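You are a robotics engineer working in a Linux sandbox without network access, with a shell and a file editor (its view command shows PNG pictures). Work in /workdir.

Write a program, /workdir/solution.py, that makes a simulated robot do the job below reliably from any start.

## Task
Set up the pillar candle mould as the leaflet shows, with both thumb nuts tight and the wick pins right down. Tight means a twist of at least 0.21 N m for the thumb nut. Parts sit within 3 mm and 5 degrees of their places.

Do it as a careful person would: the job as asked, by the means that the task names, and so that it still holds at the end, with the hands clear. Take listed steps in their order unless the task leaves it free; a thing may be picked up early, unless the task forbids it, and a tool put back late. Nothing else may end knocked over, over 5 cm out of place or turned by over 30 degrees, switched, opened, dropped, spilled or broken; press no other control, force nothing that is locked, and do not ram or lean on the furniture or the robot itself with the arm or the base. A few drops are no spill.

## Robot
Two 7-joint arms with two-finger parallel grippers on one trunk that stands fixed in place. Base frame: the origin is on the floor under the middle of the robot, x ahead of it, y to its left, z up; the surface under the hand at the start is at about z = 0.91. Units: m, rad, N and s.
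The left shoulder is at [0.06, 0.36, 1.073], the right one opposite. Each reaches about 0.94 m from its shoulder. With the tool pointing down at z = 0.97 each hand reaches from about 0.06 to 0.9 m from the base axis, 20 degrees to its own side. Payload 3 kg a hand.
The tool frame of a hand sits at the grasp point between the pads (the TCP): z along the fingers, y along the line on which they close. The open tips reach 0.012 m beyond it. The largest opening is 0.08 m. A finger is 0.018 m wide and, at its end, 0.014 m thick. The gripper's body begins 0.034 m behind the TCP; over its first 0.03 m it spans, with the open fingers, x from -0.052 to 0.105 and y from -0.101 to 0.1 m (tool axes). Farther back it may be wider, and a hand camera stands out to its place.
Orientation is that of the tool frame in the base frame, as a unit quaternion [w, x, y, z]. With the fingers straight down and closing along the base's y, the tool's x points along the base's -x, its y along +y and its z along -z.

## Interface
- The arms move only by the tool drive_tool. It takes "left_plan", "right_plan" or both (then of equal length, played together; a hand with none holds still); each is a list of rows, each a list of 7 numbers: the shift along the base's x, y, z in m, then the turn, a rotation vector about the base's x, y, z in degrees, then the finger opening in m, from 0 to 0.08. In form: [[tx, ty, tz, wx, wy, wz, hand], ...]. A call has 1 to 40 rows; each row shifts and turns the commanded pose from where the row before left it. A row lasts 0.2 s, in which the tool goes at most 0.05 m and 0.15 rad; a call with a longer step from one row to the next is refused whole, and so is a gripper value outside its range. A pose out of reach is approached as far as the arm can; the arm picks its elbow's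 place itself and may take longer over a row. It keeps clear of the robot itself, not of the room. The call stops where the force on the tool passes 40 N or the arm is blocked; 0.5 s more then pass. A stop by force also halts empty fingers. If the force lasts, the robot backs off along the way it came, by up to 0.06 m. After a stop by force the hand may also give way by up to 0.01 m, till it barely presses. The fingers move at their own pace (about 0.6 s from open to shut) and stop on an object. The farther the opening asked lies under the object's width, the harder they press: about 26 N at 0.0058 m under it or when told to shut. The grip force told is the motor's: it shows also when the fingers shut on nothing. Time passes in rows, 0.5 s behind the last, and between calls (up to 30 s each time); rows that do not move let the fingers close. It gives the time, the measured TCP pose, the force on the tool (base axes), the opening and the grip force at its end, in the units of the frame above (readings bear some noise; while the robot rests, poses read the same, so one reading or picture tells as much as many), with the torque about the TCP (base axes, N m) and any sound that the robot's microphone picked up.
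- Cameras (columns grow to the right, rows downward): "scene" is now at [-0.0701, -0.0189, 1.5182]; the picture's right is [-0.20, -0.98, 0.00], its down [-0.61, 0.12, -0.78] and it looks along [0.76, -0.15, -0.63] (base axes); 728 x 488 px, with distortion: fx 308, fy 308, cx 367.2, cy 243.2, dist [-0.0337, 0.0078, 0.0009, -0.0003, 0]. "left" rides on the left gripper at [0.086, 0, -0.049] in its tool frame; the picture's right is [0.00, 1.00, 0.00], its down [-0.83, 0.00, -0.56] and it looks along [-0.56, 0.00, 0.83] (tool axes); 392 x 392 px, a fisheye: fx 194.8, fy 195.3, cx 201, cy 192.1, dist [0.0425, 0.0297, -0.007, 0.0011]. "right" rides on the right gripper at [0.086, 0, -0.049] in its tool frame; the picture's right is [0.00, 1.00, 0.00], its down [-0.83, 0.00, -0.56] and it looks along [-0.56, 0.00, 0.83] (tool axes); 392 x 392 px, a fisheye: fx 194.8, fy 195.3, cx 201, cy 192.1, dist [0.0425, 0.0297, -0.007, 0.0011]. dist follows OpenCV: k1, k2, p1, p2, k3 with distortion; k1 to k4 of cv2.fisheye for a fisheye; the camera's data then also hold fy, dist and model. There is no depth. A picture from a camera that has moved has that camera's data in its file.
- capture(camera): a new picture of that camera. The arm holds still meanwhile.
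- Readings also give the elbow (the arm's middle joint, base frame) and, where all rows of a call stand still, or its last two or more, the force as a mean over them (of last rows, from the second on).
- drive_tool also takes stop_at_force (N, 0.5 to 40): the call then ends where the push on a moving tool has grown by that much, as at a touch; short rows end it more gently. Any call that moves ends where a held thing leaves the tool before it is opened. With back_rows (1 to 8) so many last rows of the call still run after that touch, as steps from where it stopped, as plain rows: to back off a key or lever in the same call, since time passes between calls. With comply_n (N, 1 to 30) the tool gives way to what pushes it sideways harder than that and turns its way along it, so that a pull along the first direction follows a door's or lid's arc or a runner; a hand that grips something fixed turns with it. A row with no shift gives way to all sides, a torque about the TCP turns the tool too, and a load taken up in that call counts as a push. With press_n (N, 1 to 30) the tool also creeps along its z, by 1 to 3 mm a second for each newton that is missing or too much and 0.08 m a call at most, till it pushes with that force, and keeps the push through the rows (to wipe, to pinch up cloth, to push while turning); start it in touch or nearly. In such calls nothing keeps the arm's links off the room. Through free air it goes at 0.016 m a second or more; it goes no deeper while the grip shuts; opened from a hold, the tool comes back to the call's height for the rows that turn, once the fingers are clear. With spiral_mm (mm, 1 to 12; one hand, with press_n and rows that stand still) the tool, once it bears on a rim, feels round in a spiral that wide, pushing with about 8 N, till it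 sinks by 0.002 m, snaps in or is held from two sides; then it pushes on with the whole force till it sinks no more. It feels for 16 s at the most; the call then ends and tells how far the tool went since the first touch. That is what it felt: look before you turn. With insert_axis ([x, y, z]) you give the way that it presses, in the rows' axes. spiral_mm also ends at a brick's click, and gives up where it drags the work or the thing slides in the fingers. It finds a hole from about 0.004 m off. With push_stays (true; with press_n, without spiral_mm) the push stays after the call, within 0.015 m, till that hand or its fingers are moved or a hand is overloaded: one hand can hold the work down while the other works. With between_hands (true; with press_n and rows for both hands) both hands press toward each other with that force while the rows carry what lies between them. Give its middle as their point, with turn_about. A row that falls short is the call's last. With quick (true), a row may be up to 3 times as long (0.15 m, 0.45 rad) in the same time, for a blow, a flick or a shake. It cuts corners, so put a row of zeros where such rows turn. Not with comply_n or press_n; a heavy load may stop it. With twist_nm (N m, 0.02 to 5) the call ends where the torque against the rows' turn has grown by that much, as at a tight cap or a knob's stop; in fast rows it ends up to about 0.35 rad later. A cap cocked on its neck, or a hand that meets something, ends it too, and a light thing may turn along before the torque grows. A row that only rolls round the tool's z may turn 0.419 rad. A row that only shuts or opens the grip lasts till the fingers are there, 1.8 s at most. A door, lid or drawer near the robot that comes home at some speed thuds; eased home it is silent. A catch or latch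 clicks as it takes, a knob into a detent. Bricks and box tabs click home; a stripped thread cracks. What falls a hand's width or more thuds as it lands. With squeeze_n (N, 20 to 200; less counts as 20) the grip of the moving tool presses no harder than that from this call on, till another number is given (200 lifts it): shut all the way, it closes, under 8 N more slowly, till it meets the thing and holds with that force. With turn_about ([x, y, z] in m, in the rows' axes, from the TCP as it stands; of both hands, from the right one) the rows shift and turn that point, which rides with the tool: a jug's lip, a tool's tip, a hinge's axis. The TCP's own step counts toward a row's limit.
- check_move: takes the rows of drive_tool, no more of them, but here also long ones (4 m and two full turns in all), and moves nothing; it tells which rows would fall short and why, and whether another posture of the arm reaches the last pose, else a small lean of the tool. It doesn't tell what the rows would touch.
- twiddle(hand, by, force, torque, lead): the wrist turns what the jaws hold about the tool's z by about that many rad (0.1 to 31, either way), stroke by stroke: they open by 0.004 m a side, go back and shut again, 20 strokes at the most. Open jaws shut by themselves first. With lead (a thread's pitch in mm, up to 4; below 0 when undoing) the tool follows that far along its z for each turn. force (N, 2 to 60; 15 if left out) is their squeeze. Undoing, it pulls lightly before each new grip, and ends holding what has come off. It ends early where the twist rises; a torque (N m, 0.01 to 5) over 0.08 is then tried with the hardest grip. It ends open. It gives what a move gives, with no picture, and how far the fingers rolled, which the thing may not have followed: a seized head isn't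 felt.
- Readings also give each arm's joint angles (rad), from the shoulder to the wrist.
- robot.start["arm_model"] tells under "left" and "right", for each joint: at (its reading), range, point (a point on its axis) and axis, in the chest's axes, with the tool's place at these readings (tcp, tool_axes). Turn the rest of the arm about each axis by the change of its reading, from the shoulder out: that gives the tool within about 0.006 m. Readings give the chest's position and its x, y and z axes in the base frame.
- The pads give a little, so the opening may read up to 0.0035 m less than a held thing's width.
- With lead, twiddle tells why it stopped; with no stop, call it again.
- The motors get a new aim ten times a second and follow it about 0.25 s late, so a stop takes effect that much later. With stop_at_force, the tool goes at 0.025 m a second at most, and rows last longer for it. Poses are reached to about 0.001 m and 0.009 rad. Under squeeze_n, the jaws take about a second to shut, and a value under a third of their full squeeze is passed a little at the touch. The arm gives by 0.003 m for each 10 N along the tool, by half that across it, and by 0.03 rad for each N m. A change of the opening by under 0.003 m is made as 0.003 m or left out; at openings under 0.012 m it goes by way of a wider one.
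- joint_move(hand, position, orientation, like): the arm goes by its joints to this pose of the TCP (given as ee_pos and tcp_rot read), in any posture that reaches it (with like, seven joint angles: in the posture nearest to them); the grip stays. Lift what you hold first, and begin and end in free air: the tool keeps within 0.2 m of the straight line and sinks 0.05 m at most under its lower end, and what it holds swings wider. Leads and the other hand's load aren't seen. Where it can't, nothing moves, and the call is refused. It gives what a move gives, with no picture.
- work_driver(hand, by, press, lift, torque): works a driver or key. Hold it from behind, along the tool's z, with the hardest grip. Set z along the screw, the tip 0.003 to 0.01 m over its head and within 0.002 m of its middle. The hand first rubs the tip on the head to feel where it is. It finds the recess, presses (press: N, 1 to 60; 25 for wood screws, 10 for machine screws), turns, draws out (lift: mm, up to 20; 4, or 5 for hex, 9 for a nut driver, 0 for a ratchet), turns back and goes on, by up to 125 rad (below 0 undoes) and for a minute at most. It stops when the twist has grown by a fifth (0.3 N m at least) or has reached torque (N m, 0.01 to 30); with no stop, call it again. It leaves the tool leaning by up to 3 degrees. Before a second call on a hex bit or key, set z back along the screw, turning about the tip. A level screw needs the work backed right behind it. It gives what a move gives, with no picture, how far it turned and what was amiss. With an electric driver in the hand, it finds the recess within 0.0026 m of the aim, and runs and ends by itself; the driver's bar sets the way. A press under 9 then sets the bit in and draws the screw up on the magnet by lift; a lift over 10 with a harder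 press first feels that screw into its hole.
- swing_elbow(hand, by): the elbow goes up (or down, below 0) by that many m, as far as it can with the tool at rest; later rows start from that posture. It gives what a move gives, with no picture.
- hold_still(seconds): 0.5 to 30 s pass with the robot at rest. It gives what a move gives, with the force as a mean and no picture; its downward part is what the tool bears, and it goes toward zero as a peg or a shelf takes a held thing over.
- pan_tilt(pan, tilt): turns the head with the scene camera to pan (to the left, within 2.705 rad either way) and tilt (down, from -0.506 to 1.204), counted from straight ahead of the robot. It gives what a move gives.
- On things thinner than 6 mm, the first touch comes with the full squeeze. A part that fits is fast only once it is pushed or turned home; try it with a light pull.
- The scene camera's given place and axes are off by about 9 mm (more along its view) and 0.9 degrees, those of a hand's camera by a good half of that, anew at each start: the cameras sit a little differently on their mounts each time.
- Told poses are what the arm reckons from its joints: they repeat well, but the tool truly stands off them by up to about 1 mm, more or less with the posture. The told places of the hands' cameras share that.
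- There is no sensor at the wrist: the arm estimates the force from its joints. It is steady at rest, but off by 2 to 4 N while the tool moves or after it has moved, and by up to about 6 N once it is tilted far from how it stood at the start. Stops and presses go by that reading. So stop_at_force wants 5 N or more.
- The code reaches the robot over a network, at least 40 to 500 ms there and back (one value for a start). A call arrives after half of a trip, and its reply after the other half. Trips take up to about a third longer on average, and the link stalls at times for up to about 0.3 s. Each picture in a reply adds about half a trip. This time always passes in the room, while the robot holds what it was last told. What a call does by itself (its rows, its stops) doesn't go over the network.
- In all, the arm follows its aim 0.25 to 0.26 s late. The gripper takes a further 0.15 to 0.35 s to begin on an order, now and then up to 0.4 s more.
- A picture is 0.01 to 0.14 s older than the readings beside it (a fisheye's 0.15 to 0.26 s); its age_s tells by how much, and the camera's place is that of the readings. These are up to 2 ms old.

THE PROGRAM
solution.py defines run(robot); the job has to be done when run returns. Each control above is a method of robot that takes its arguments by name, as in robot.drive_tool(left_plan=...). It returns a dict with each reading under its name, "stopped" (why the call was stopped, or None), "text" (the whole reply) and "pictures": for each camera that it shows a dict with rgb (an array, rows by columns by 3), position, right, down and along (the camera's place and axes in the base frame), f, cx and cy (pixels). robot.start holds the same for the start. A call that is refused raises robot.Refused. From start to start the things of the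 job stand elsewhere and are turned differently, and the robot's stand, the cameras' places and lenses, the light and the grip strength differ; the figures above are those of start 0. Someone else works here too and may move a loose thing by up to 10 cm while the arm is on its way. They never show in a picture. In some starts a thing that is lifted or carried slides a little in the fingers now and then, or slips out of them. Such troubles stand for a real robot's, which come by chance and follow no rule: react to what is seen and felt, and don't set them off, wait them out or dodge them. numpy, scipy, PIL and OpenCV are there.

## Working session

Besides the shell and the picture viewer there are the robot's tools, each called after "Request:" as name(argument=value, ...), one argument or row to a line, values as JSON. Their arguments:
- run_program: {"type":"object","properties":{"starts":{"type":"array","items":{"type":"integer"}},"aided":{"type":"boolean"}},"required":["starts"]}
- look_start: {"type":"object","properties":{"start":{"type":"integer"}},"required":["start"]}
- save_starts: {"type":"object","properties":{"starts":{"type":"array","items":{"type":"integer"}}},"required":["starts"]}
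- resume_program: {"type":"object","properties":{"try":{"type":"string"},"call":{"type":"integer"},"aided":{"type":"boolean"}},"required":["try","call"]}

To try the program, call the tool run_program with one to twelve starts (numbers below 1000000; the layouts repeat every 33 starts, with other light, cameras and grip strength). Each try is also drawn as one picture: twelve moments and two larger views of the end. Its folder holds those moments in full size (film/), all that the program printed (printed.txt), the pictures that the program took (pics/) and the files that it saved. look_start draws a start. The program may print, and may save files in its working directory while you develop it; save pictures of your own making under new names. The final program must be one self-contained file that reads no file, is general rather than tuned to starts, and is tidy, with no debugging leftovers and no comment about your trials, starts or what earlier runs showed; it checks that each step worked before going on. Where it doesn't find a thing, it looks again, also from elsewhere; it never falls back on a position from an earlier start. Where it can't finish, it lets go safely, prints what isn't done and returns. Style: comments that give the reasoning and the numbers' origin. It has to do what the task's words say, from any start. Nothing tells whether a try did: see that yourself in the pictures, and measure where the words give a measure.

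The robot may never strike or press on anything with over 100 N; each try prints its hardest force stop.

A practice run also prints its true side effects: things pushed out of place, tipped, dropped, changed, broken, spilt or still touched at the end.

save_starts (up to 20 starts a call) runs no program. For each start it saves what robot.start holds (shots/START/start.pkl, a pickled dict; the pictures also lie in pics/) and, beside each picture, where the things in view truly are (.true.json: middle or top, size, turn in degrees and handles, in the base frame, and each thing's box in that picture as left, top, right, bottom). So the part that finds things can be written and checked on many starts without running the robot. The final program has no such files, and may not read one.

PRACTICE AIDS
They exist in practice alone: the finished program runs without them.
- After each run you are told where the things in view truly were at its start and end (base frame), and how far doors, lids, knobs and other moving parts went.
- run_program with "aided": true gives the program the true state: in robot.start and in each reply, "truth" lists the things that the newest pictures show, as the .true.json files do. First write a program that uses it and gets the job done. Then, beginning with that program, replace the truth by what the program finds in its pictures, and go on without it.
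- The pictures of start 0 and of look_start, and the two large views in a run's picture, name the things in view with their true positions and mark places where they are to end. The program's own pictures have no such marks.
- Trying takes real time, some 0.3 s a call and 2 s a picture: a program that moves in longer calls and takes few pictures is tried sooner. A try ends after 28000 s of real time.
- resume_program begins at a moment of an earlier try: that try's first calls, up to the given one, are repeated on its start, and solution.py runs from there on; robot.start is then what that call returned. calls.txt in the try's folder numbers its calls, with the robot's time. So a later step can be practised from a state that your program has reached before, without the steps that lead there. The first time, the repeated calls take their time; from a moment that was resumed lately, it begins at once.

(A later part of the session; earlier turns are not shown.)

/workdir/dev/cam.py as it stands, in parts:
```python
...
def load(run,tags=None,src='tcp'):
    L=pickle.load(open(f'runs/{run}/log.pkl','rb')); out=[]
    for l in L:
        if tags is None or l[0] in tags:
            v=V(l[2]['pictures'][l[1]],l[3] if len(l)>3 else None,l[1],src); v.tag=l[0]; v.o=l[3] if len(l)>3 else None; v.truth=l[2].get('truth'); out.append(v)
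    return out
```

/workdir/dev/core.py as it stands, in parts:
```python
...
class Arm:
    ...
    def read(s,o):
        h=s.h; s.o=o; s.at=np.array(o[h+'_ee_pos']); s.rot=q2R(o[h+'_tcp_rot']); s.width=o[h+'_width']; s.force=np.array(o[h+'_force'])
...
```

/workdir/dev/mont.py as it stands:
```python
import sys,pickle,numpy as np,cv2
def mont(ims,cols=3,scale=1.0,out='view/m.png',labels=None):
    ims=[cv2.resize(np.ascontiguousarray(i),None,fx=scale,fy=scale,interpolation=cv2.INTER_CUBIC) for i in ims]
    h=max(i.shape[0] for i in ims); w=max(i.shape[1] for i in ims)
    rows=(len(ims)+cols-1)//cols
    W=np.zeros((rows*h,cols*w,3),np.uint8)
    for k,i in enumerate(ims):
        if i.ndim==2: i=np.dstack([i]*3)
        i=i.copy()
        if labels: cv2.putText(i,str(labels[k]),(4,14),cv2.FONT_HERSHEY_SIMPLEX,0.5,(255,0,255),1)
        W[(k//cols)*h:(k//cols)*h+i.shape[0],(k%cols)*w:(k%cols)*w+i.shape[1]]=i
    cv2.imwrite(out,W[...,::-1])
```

View /workdir/view/m.png

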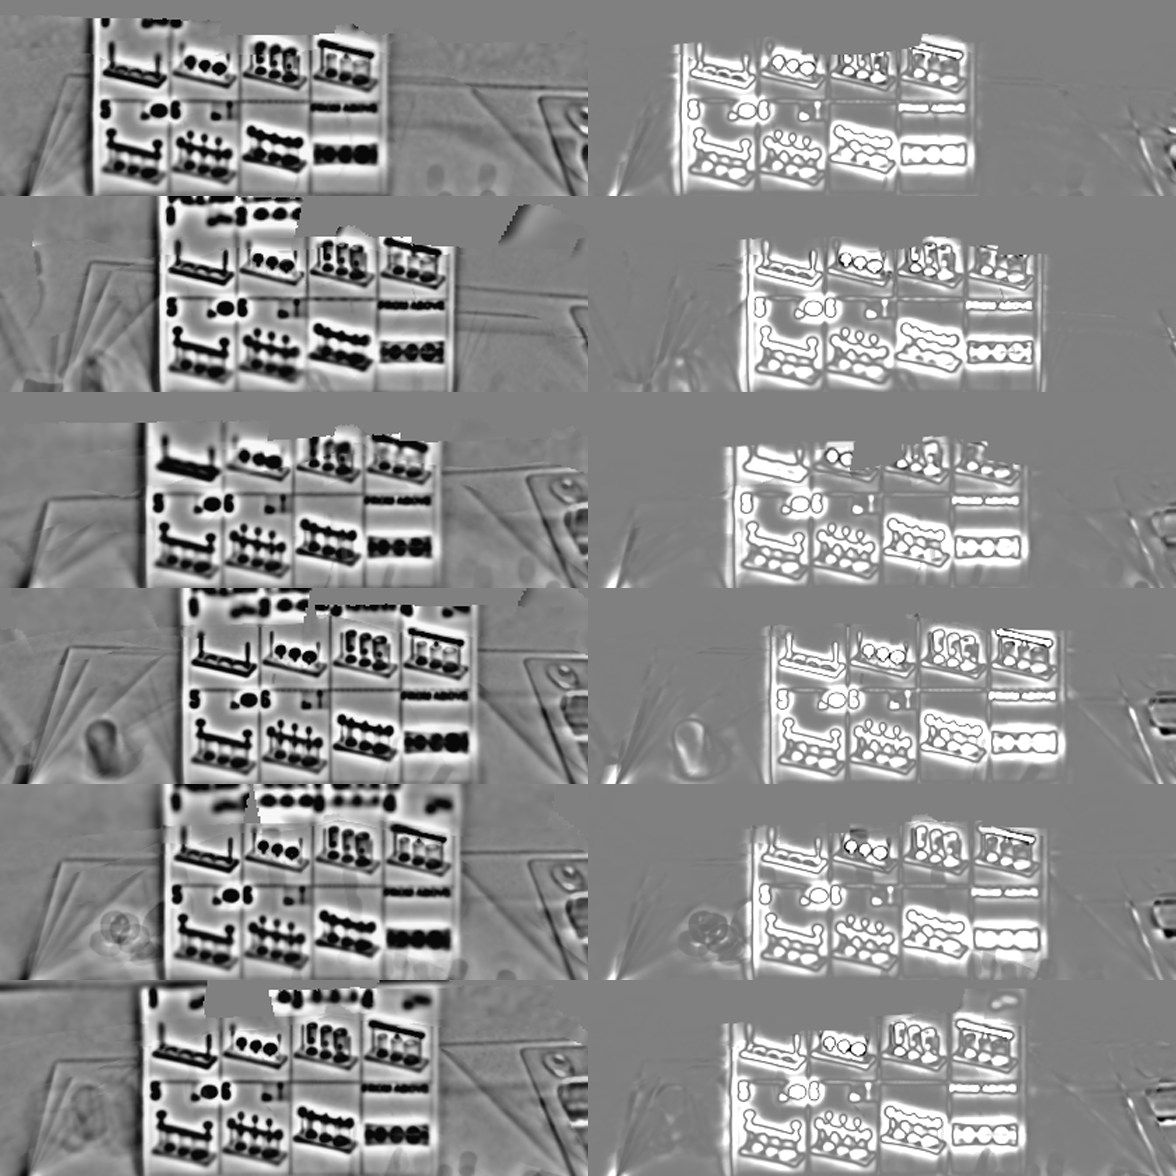

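```bash
cd /workdir && python3 - <<'EOF'
exec(open('dev/t1.py').read())
ims=[];lab=[]
for r in ('011','013','014','015','019'):
    L=pickle.load(open(f'runs/{r}_start11/log.pkl','rb'))
    print(r,[(i,l[0],round(l[3]['right_ee_pos'][2],3),round(l[3]['right_width'],3)) for i,l in enumerate(L)])
EOF
```

```text
011 [(0, 'pre', 1.109, 0.08), (1, 'pre', 0.93, 0.08), (2, 'held', 0.93, 0.042), (3, 'held', 1.108, 0.042), (4, 'held', 0.952, 0.042), (5, 'held', 1.116, 0.056), (6, 'pre', 1.106, 0.08), (7, 'pre', 0.93, 0.08), (8, 'pre', 1.106, 0.08), (9, 'pre', 0.929, 0.08), (10, 'held', 0.929, 0.049), (11, 'held', 1.105, 0.049), (12, 'held', 0.951, 0.049), (13, 'held', 1.116, 0.062), (14, 'pre', 1.105, 0.08), (15, 'pre', 0.93, 0.08), (16, 'held', 0.93, 0.058), (17, 'held', 1.105, 0.058), (18, 'held', 0.952, 0.058), (19, 'held', 1.116, 0.069)]
013 [(0, 'x', 1.116, 0.069), (1, 'pre', 1.125, 0.08), (2, 'pre', 0.98, 0.08), (3, 'held', 0.981, 0.042), (4, 'held', 1.124, 0.042), (5, 'held', 1.022, 0.042), (6, 'held', 1.004, 0.041), (7, 'held', 1.126, 0.08), (8, 'pre', 1.112, 0.08), (9, 'pre', 0.978, 0.08), (10, 'held', 0.979, 0.049), (11, 'held', 1.112, 0.049), (12, 'held', 1.021, 0.049), (13, 'held', 1.001, 0.049), (14, 'held', 1.127, 0.08), (15, 'pre', 1.111, 0.08), (16, 'pre', 0.979, 0.08), (17, 'held', 0.979, 0.055), (18, 'held', 1.112, 0.055), (19, 'held', 1.02, 0.055), (20, 'held', 0.989, 0.055), (21, 'held', 1.135, 0.08), (22, 'pre', 1.085, 0.051), (23, 'pre', 0.923, 0.051), (24, 'held', 0.923, 0.02), (25, 'held', 1.085, 0.02), (26, 'held', 1.063, 0.02), (27, 'held', 1.059, 0.02), (28, 'held', 1.133, 0.04)]
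014 [(0, 'x', 1.127, 0.08), (1, 'pre', 1.134, 0.08), (2, 'pre', 0.98, 0.08), (3, 'held', 0.98, 0.056), (4, 'held', 1.134, 0.056), (5, 'held', 1.022, 0.056), (6, 'held', 1.006, 0.056), (7, 'held', 1.139, 0.08), (8, 'pre', 1.089, 0.052), (9, 'pre', 0.925, 0.052), (10, 'held', 0.925, 0.02), (11, 'held', 1.089, 0.02), (12, 'held', 1.064, 0.02), (13, 'held', 1.031, 0.02), (14, 'held', 1.139, 0.04)]
015 [(0, 'x', 1.139, 0.04), (1, 'pre', 1.11, 0.05), (2, 'pre', 0.924, 0.05), (3, 'held', 0.924, 0.029), (4, 'held', 1.11, 0.029), (5, 'held', 1.068, 0.029), (6, 'held', 1.049, 0.029), (7, 'held', 1.048, 0.045), (8, 'held', 1.045, 0.046)]
019 [(0, 'x', 1.045, 0.046), (1, 'pin', 1.091, 0.035), (2, 'pin', 1.029, 0.035), (3, 'pin', 1.029, 0.013), (4, 'pin', 1.091, 0.013), (5, 'pin', 1.165, 0.013), (6, 'pin', 1.147, 0.013), (7, 'pin', 1.126, 0.013), (8, 'pin', 1.055, 0.013), (9, 'pin', 1.04, 0.013), (10, 'pin', 1.101, 0.036), (11, 'pin', 1.09, 0.036), (12, 'pin', 1.03, 0.036), (13, 'pin', 1.03, 0.013), (14, 'pin', 1.09, 0.013), (15, 'pin', 1.165, 0.013), (16, 'pin', 1.147, 0.013), (17, 'pin', 1.125, 0.013), (18, 'pin', 1.055, 0.013), (19, 'pin', 1.04, 0.013), (20, 'pin', 1.1, 0.035)]
```

```bash
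cd /workdir && python3 - <<'EOF'
exec(open('dev/t1.py').read())
ims=[];lab=[]
for r,idx in (('011',[1,4]),('014',[2,4,5,10,12]),('015',[2,5]),('019',[2,6,9])):
    L=pickle.load(open(f'runs/{r}_start11/log.pkl','rb'))
    for i in idx: ims.append(L[i][2]['pictures']['right']['rgb']); lab.append(f'{r}:{i}')
mont(ims,cols=4,scale=1.0,labels=lab)
EOF
```

```text
(no output)
```

View /workdir/view/m.png

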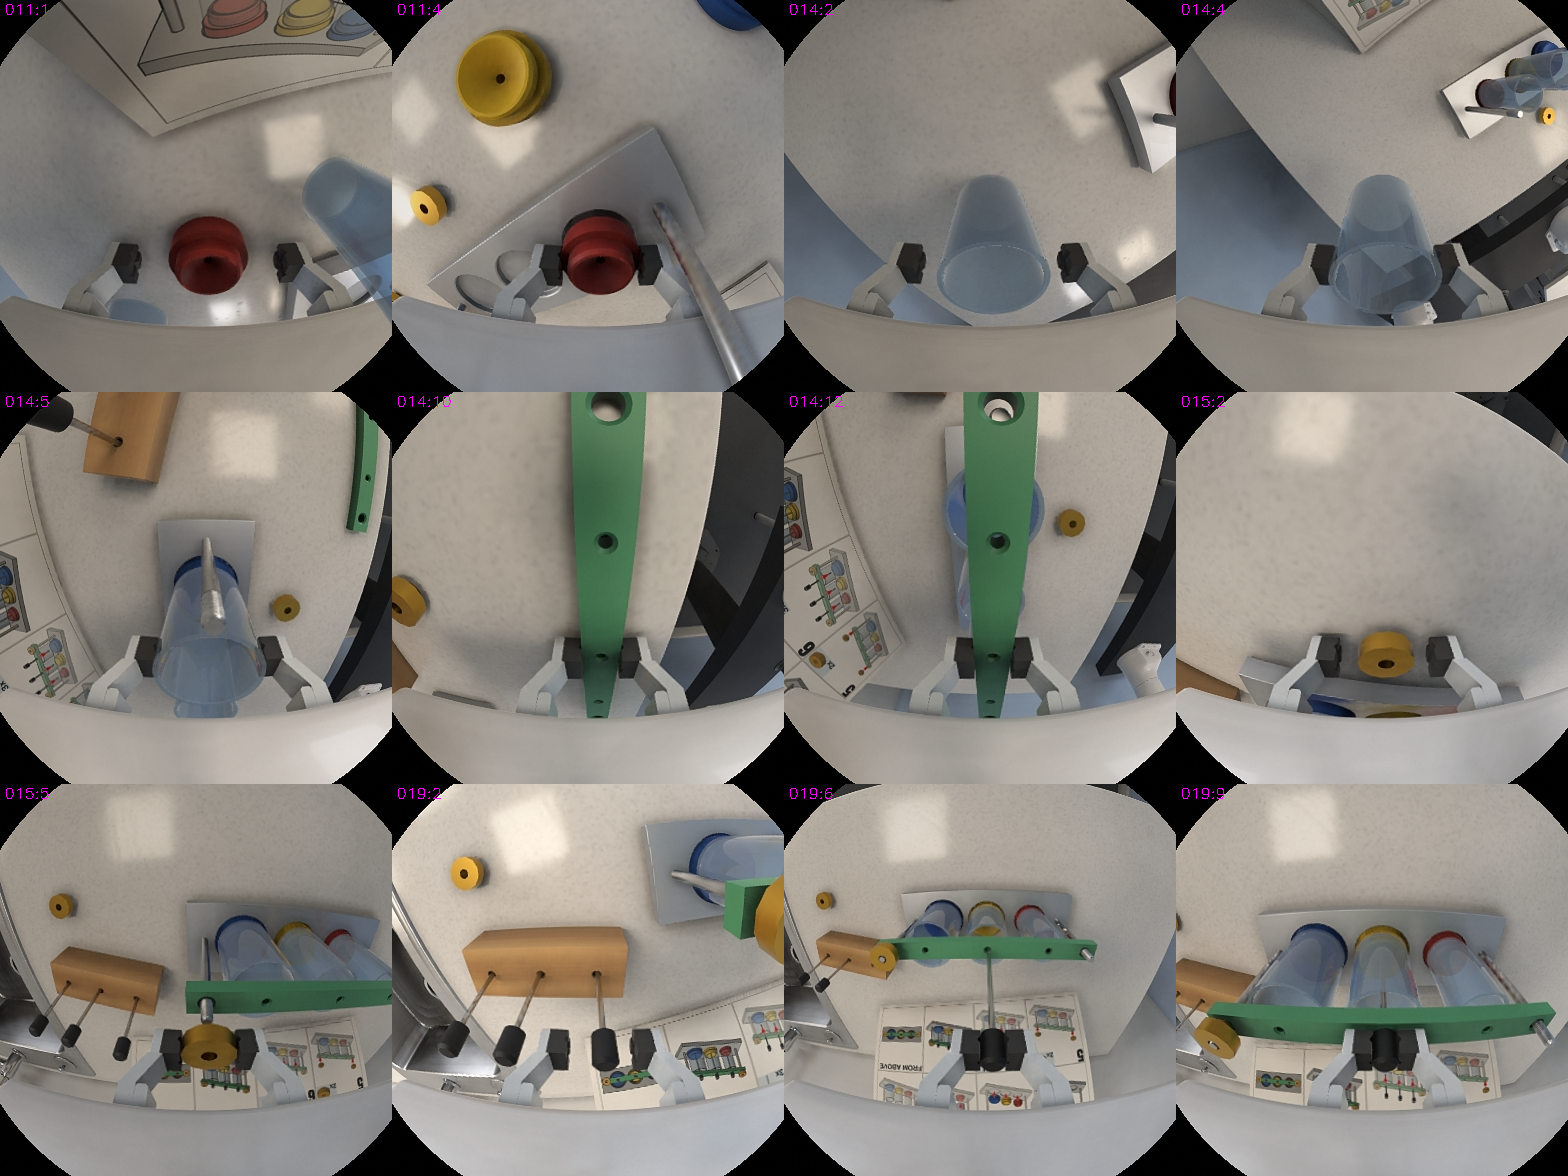

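```bash
cd /workdir && cat dev/ex9.py dev/ex10.py; for r in 017 018; do echo == $r; cut -c1-900 runs/${r}_start11/printed.txt | tail -32; done
```

```text
def tw(A,**kw):
    o=A.robot.twiddle(hand=A.h,**kw); A.read(o); A.sync(); A.w=min(0.08,A.width)
    c=A.snap('tw'); print('tw',kw,A.at,o['fingers rolled'],o['strokes'],o['stopped'],'t',o['t'],'yaw %.0f'%A.a[0],[(t['name'][:7],t['centre'],t['yaw'],t['tilt']) for t in c['truth'] if t['name'] in('thumb nut','clamp bar','mould plate')]); return o
def hop(A,p):
    A.go(w=0.05,hold=2); A.go([*A.p[:2],1.1]); A.go([*p[:2],1.1],[0,0]); A.fine(p,step=0.02)
def run(robot):
    A=Arm(robot,'right'); Wd=W(robot); A.go(hold=1); Wd.update(A.snap('x','scene'))
    tw(A,by=6.4,force=15,lead=1.25)
    A.go(A.p+[0,0,0.07]); P,py=frame(Wd)
    name=[k for k,t in Wd.T.items() if 'nut' in k and t['centre'][2]<0.93][0]
    pick(A,Wd,name,0.924,0,w=0.05,up=1.11,sq=20)
    s=-0.106
    must(A.go(P(s,1.11),[0,0]),A,'over'); must(A.fine(P(s,1.068),step=0.01),A,'down'); A.snap('held')
    A.go(P(s,1.04),step=0.004,stop_at_force=5); A.show('contact')
    for i in range(4):
        if tw(A,by=31,force=15,lead=1.25)['stopped']: break
    hop(A,P(0.106,1.043))
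    for i in range(2):
        if tw(A,by=12,force=15,lead=1.25)['stopped']: break
    tw(A,by=3,force=15,lead=1.25,torque=0.3)
    hop(A,P(-0.106,1.0425))
    tw(A,by=3,force=15,lead=1.25,torque=0.3)
    A.go(w=0.05,hold=2); A.go([*A.p[:2],1.12]); A.snap('end')
def rows_turn(deg,w,dz=0,step=23):
    n=int(np.ceil(abs(deg)/step)); return [[0,0,dz/n,0,0,deg/n,w]]*n
def stroke(A,deg,dz,sq=20):
    rows=rows_turn(-deg,0.0,dz,8 if dz else 23)
    rows=[[0,0,0,0,0,0,0.0]]+rows_turn(-deg,0.0)+[[0,0,0,0,0,0,0.0],[0,0,0,0,0,0,0.04]]+rows_turn(deg,0.04)+[[0,0,dz,0,0,0,0.04]]
    o=A.robot.drive_tool(**{A.h+'_plan':rows},squeeze_n=sq); A.read(o); A.w=0.04; A.p=A.p+[0,0,dz]; A.show('stroke')
def st(A):
    c=A.snap('tw'); print('   ',[(t['name'][:7],t['centre'],t['yaw'],t['tilt']) for t in c['truth'] if t['name'] in('thumb nut','clamp bar','mould plate')])
def curve(A,n,step,tmax):
    A.go(w=0.0,hold=1,squeeze_n=40); out=[]; T=[]
    for k in range(n):
        A.go(a=A.a+[-step,0,0],hold=3); y=Rot.from_matrix(A.rot@DOWN).as_euler('ZYX',degrees=True)[0]; T.append(A.o['right_wrist_torque'][2])
        out.append('%.2f/%.1f'%(T[-1],wrap(y-A.a[0])))
        if k>2 and np.mean(T[-2:])>tmax: break
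    print('curve',' '.join(out)); st(A); A.go(w=0.04,hold=2); A.show('open')
def hop(A,p,yaw):
    A.go(w=0.045,hold=1); A.go([*A.p[:2],1.08]); A.go([*p[:2],1.08],[yaw,0]); A.fine(p,step=0.02)
def run(robot):
    A=Arm(robot,'right'); Wd=W(robot); A.go(hold=1); Wd.update(A.snap('x','scene')); P,py=frame(Wd)
    A.go(a=[60,0],w=0.04); A.fine(P(0.106,1.0445),[195,0])
    stroke(A,290,-0.001); st(A)
    A.go(A.p+[0,0,0.07])
    name=[k for k,t in Wd.T.items() if 'nut' in k and t['centre'][2]<0.93][0]
    pick(A,Wd,name,0.924,0,w=0.05,up=1.11,sq=20)
    s=-0.106
    must(A.go(P(s,1.11),[210,0]),A,'over'); must(A.fine(P(s,1.068),step=0.01),A,'down')
    A.go(P(s,1.04),step=0.004,stop_at_force=5); A.show('contact')
    for i in range(6):
        stroke(A,290,-0.001)
        if i in(0,5): st(A)
    curve(A,20,14,0.3)
    A.go(a=[210,0]); curve(A,20,14,0.3)
    hop(A,P(0.106,1.043),195)
    curve(A,20,14,0.4); A.go(a=[195,0]); curve(A,20,14,0.4)
    hop(A,P(-0.106,1.0425),195)
    curve(A,20,4,0.45)
    A.go(w=0.05,hold=2); A.go([*A.p[:2],1.12]); A.snap('end')
== 017
tw {'by': 6.4, 'force': 15, 'lead': 1.25} [ 0.6847 -0.2985  1.0436] 6.405 4 None t 586.2 yaw 82 [('mould p', [0.685, -0.192, 0.978], -90.0, 0), ('clamp b', [0.686, -0.192, 1.022], 90.0, 0), ('thumb n', [0.685, -0.298, 1.037], 158.0, 0), ('thumb n', [0.636, -0.471, 0.917], -1.0, 0)]
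grip thumb nut1 yaw 39 clear 0.011 [0.6362, -0.4707, 0.9235] F [2.4, 1.0, -1.6] T [-0.07, 0.22, 0.06] w 0.0291 18.0 t 601.7 []
   TRUTH thumb nut [0.685, -0.298, 1.037] 158.0 0 [1.029, 1.044]
   TRUTH thumb nut [0.636, -0.471, 1.104] -2.0 0 [1.096, 1.111]
contact [0.6853, -0.086, 1.0487] F [2.2, 0.2, 2.0] T [-0.04, 0.32, 0.12] w 0.0289 17.0 t 616.8 ["stopped in row 7 (right hand): the force on the tool changed by as much as was asked; the commanded pose now lies on the row's line, as far along as the tool got"]
tw {'by': 31, 'force': 15, 'lead': 1.25} [ 0.6846 -0.0861  1.0464] 17.104 6 None t 682.4 yaw -81 [('mould p', [0.685, -0.192, 0.978], -90.0, 0), ('clamp b', [0.686, -0.192, 1.022], 90.0, 0), ('thumb n', [0.685, -0.298, 1.037], 158.0, 0), ('thumb n', [0.685, -0.086, 1.04], 55.0, 0)]
tw {'by': 31, 'force': 15, 'lead': 1.25} [ 0.6846 -0.0862  1.0434] 15.708 6 None t 747.6 yaw -81 [('mould p', [0.685, -0.192, 0.978], -90.0, 0), ('clamp b', [0.686, -0.192, 1.022], 90.0, 0), ('thumb n', [0.685, -0.298, 1.037], 158.0, 0), ('thumb n', [0.685, -0.086, 1.036], -126.0, 0)]
tw {'by': 31, 'force': 15, 'lead': 1.25} [ 0.6855 -0.0851  1.0445] 8.552 7 None t 815.6 yaw 92 [('mould p', [0.685, -0.192, 0.978], -90.0, 0), ('clamp b', [0.686, -0.191, 1.022], 90.0, 0), ('thumb n', [0.685, -0.298, 1.037], 158.0, 0), ('thumb n', [0.686, -0.086, 1.035], -151.0, 0)]
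tw {'by': 31, 'force': 15, 'lead': 1.25} [ 0.6858 -0.085   1.0445] 0.506 4 it turns too hard, or the strokes slip, at about 0.69 N m t 847.2 yaw 66 [('mould p', [0.685, -0.192, 0.978], -90.0, 0), ('clamp b', [0.686, -0.191, 1.022], 90.0, 0), ('thumb n', [0.685, -0.298, 1.037], 158.0, 0), ('thumb n', [0.686, -0.086, 1.035], -151.0, 0)]
tw {'by': 12, 'force': 15, 'lead': 1.25} [ 0.6839 -0.298   1.0422] 4.398 6 it turns too hard, or the strokes slip, at about 0.35 N m t 902.5 yaw -11 [('mould p', [0.684, -0.192, 0.978], -91.0, 0), ('clamp b', [0.685, -0.192, 1.022], 89.0, 0), ('thumb n', [0.683, -0.298, 1.036], -116.0, 0), ('thumb n', [0.686, -0.086, 1.035], -150.0, 0)]
tw {'by': 3, 'force': 15, 'lead': 1.25, 'torque': 0.3} [ 0.6835 -0.298   1.0422] 1.117 3 the twist at the wrist rose to the torque asked for t 928.5 yaw 31 [('mould p', [0.684, -0.192, 0.978], -91.0, 0), ('clamp b', [0.685, -0.192, 1.022], 89.0, 0), ('thumb n', [0.683, -0.298, 1.036], -164.0, 0), ('thumb n', [0.686, -0.086, 1.035], -150.0, 0)]
tw {'by': 3, 'force': 15, 'lead': 1.25, 'torque': 0.3} [ 0.686  -0.0863  1.042 ] 3.002 4 None t 975.7 yaw 8 [('mould p', [0.685, -0.192, 0.978], -91.0, 0), ('clamp b', [0.686, -0.192, 1.022], 89.0, 0), ('thumb n', [0.683, -0.298, 1.036], -164.0, 0), ('thumb n', [0.687, -0.086, 1.035], -151.0, 0)]
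== 018
stroke [0.6853, -0.2978, 1.0429] F [1.0, 0.4, 0.0] T [-0.12, 0.12, -0.08] w 0.0395 0.1 t 565.3 []
    [('mould p', [0.685, -0.192, 0.978], -90.0, 0), ('clamp b', [0.686, -0.192, 1.022], 90.0, 0), ('thumb n', [0.685, -0.298, 1.037], -122.0, 0), ('thumb n', [0.636, -0.471, 0.917], -1.0, 0)]
grip thumb nut1 yaw 39 clear 0.011 [0.636, -0.471, 0.924] F [1.3, 0.0, -0.6] T [-0.01, 0.11, -0.02] w 0.0291 17.9 t 585.0 []
   TRUTH thumb nut [0.685, -0.298, 1.037] -122.0 0 [1.03, 1.045]
   TRUTH thumb nut [0.637, -0.472, 1.105] -2.0 0 [1.098, 1.113]
contact [0.6852, -0.0862, 1.0494] F [2.5, 2.3, -2.6] T [-0.03, 0.21, 0.33] w 0.0291 17.4 t 600.3 ["stopped in row 7 (right hand): the force on the tool changed by as much as was asked; the commanded pose now lies on the row's line, as far along as the tool got"]
stroke [0.6859, -0.0869, 1.0495] F [1.7, 0.9, -0.9] T [-0.09, 0.11, 0.09] w 0.0398 0.0 t 607.4 []
    [('mould p', [0.685, -0.192, 0.978], -90.0, 0), ('clamp b', [0.686, -0.192, 1.022], 90.0, 0), ('thumb n', [0.685, -0.298, 1.037], -122.0, 0), ('thumb n', [0.685, -0.086, 1.042], -124.0, 0)]
stroke [0.686, -0.0868, 1.0483] F [2.8, 2.0, -0.2] T [-0.35, 0.21, 0.02] w 0.0395 0.1 t 616.5 []
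stroke [0.6858, -0.0875, 1.0471] F [1.8, 2.3, 0.4] T [-0.26, 0.06, -0.17] w 0.0406 0.1 t 624.4 []
stroke [0.6857, -0.087, 1.0467] F [1.7, -1.5, 0.4] T [0.02, 0.23, -0.04] w 0.0398 0.0 t 632.5 []
stroke [0.6855, -0.0869, 1.0446] F [1.3, 0.2, 0.6] T [0.08, 0.17, 0.15] w 0.0395 0.0 t 640.1 []
stroke [0.6856, -0.0873, 1.044] F [1.3, 1.4, 1.5] T [-0.05, 0.18, 0.08] w 0.0406 0.1 t 648.0 []
    [('mould p', [0.685, -0.193, 0.978], -90.0, 0), ('clamp b', [0.686, -0.193, 1.022], 90.0, 0), ('thumb n', [0.685, -0.299, 1.037], -122.0, 0), ('thumb n', [0.685, -0.087, 1.037], -134.0, 0)]
curve -0.03/0.2 -0.03/0.3 -0.09/0.2 0.01/0.1 -0.14/0.2 -0.03/0.2 0.11/-0.0 0.17/0.1 0.04/0.1 -0.04/0.0 -0.02/0.0 -0.03/0.2 -0.04/0.1 -0.06/0.1 -0.03/0.2 -0.10/0.2 -0.04/0.2 -0.18/0.0 -0.05/0.1 0.15/0.2
    [('mould p', [0.686, -0.193, 0.978], -90.0, 0), ('clamp b', [0.686, -0.193, 1.022], 90.0, 0), ('thumb n', [0.685, -0.299, 1.037], -122.0, 0), ('thumb n', [0.686, -0.087, 1.036], -54.0, 0)]
open [0.6857, -0.0867, 1.0438] F [2.1, 1.8, 0.5] T [-0.48, 0.3, 0.11] w 0.0395 0.1 t 688.5 []
curve -0.07/0.2 -0.08/-0.1 0.11/0.1 0.03/0.1 0.09/0.1 0.08/0.3 -0.05/0.2 0.02/0.1 0.15/-0.1 0.00/0.0 0.07/0.3 0.12/-0.1 -0.04/0.1 0.05/0.2 0.01/0.1 0.01/0.3 0.10/0.5 0.25/0.8 0.16/0.5 0.13/0.5
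    [('mould p', [0.685, -0.193, 0.978], -90.0, 0), ('clamp b', [0.686, -0.192, 1.023], 90.0, 1), ('thumb n', [0.685, -0.299, 1.037], -123.0, 0), ('thumb n', [0.685, -0.087, 1.035], 59.0, 0)]
open [0.6856, -0.0871, 1.0442] F [1.4, 0.4, 0.1] T [-0.15, 0.23, -0.03] w 0.0398 0.0 t 736.0 []
curve 0.04/0.4 0.12/0.3 0.12/0.2 0.09/0.1 0.23/-0.0 0.10/0.3 0.06/0.1 0.03/0.4 0.01/0.3 0.24/0.4 0.19/0.3 0.34/0.2 0.12/0.3 -0.07/0.5 0.29/0.3 0.08/0.3 0.08/0.4 -0.04/0.1 0.01/0.1 -0.13/0.2
    [('mould p', [0.685, -0.193, 0.978], -90.0, 0), ('clamp b', [0.685, -0.192, 1.022], 89.0, 0), ('thumb n', [0.685, -0.298, 1.037], -40.0, 0), ('thumb n', [0.685, -0.086, 1.035], 59.0, 0)]
open [0.6854, -0.2983, 1.042] F [2.1, 0.5, 1.7] T [-0.04, 0.29, 0.08] w 0.0395 0.0 t 790.1 []
curve -0.09/0.3 0.12/0.3 0.12/0.4 0.07/0.1 0.19/0.3 -0.10/0.4 0.24/0.4 0.18/0.5 0.16/0.8 0.03/0.5 0.22/0.6 0.11/0.8 0.26/0.8 0.06/0.5 0.14/0.7 0.35/0.8 0.25/0.8 0.34/0.5 -0.02/0.2 0.64/1.0
    [('mould p', [0.685, -0.192, 0.978], -90.0, 0), ('clamp b', [0.686, -0.193, 1.022], 89.0, 0), ('thumb n', [0.685, -0.298, 1.035], 83.0, 0), ('thumb n', [0.686, -0.086, 1.035], 60.0, 0)]
open [0.6856, -0.2977, 1.0423] F [1.1, 1.1, 0.7] T [-0.17, 0.05, 0.19] w 0.0395 0.1 t 837.4 []
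curve 0.24/1.2 0.24/1.1 0.31/0.8 0.15/0.8 -0.18/0.6 0.09/0.3 0.00/0.3 0.22/1.1 0.27/1.3 0.24/0.9 0.25/0.8 0.25/0.5 -0.09/0.5 -0.02/0.1 0.11/0.7 0.65/1.4 0.43/1.0
    [('mould p', [0.686, -0.192, 0.978], -90.0, 0), ('clamp b', [0.686, -0.192, 1.022], 89.0, 0), ('thumb n', [0.685, -0.298, 1.035], 83.0, 0), ('thumb n', [0.686, -0.086, 1.035], 60.0, 0)]
open [0.685, -0.0855, 1.0425] F [1.5, 1.1, 0.9] T [-0.19, 0.11, -0.04] w 0.04 0.0 t 882.0 []
```

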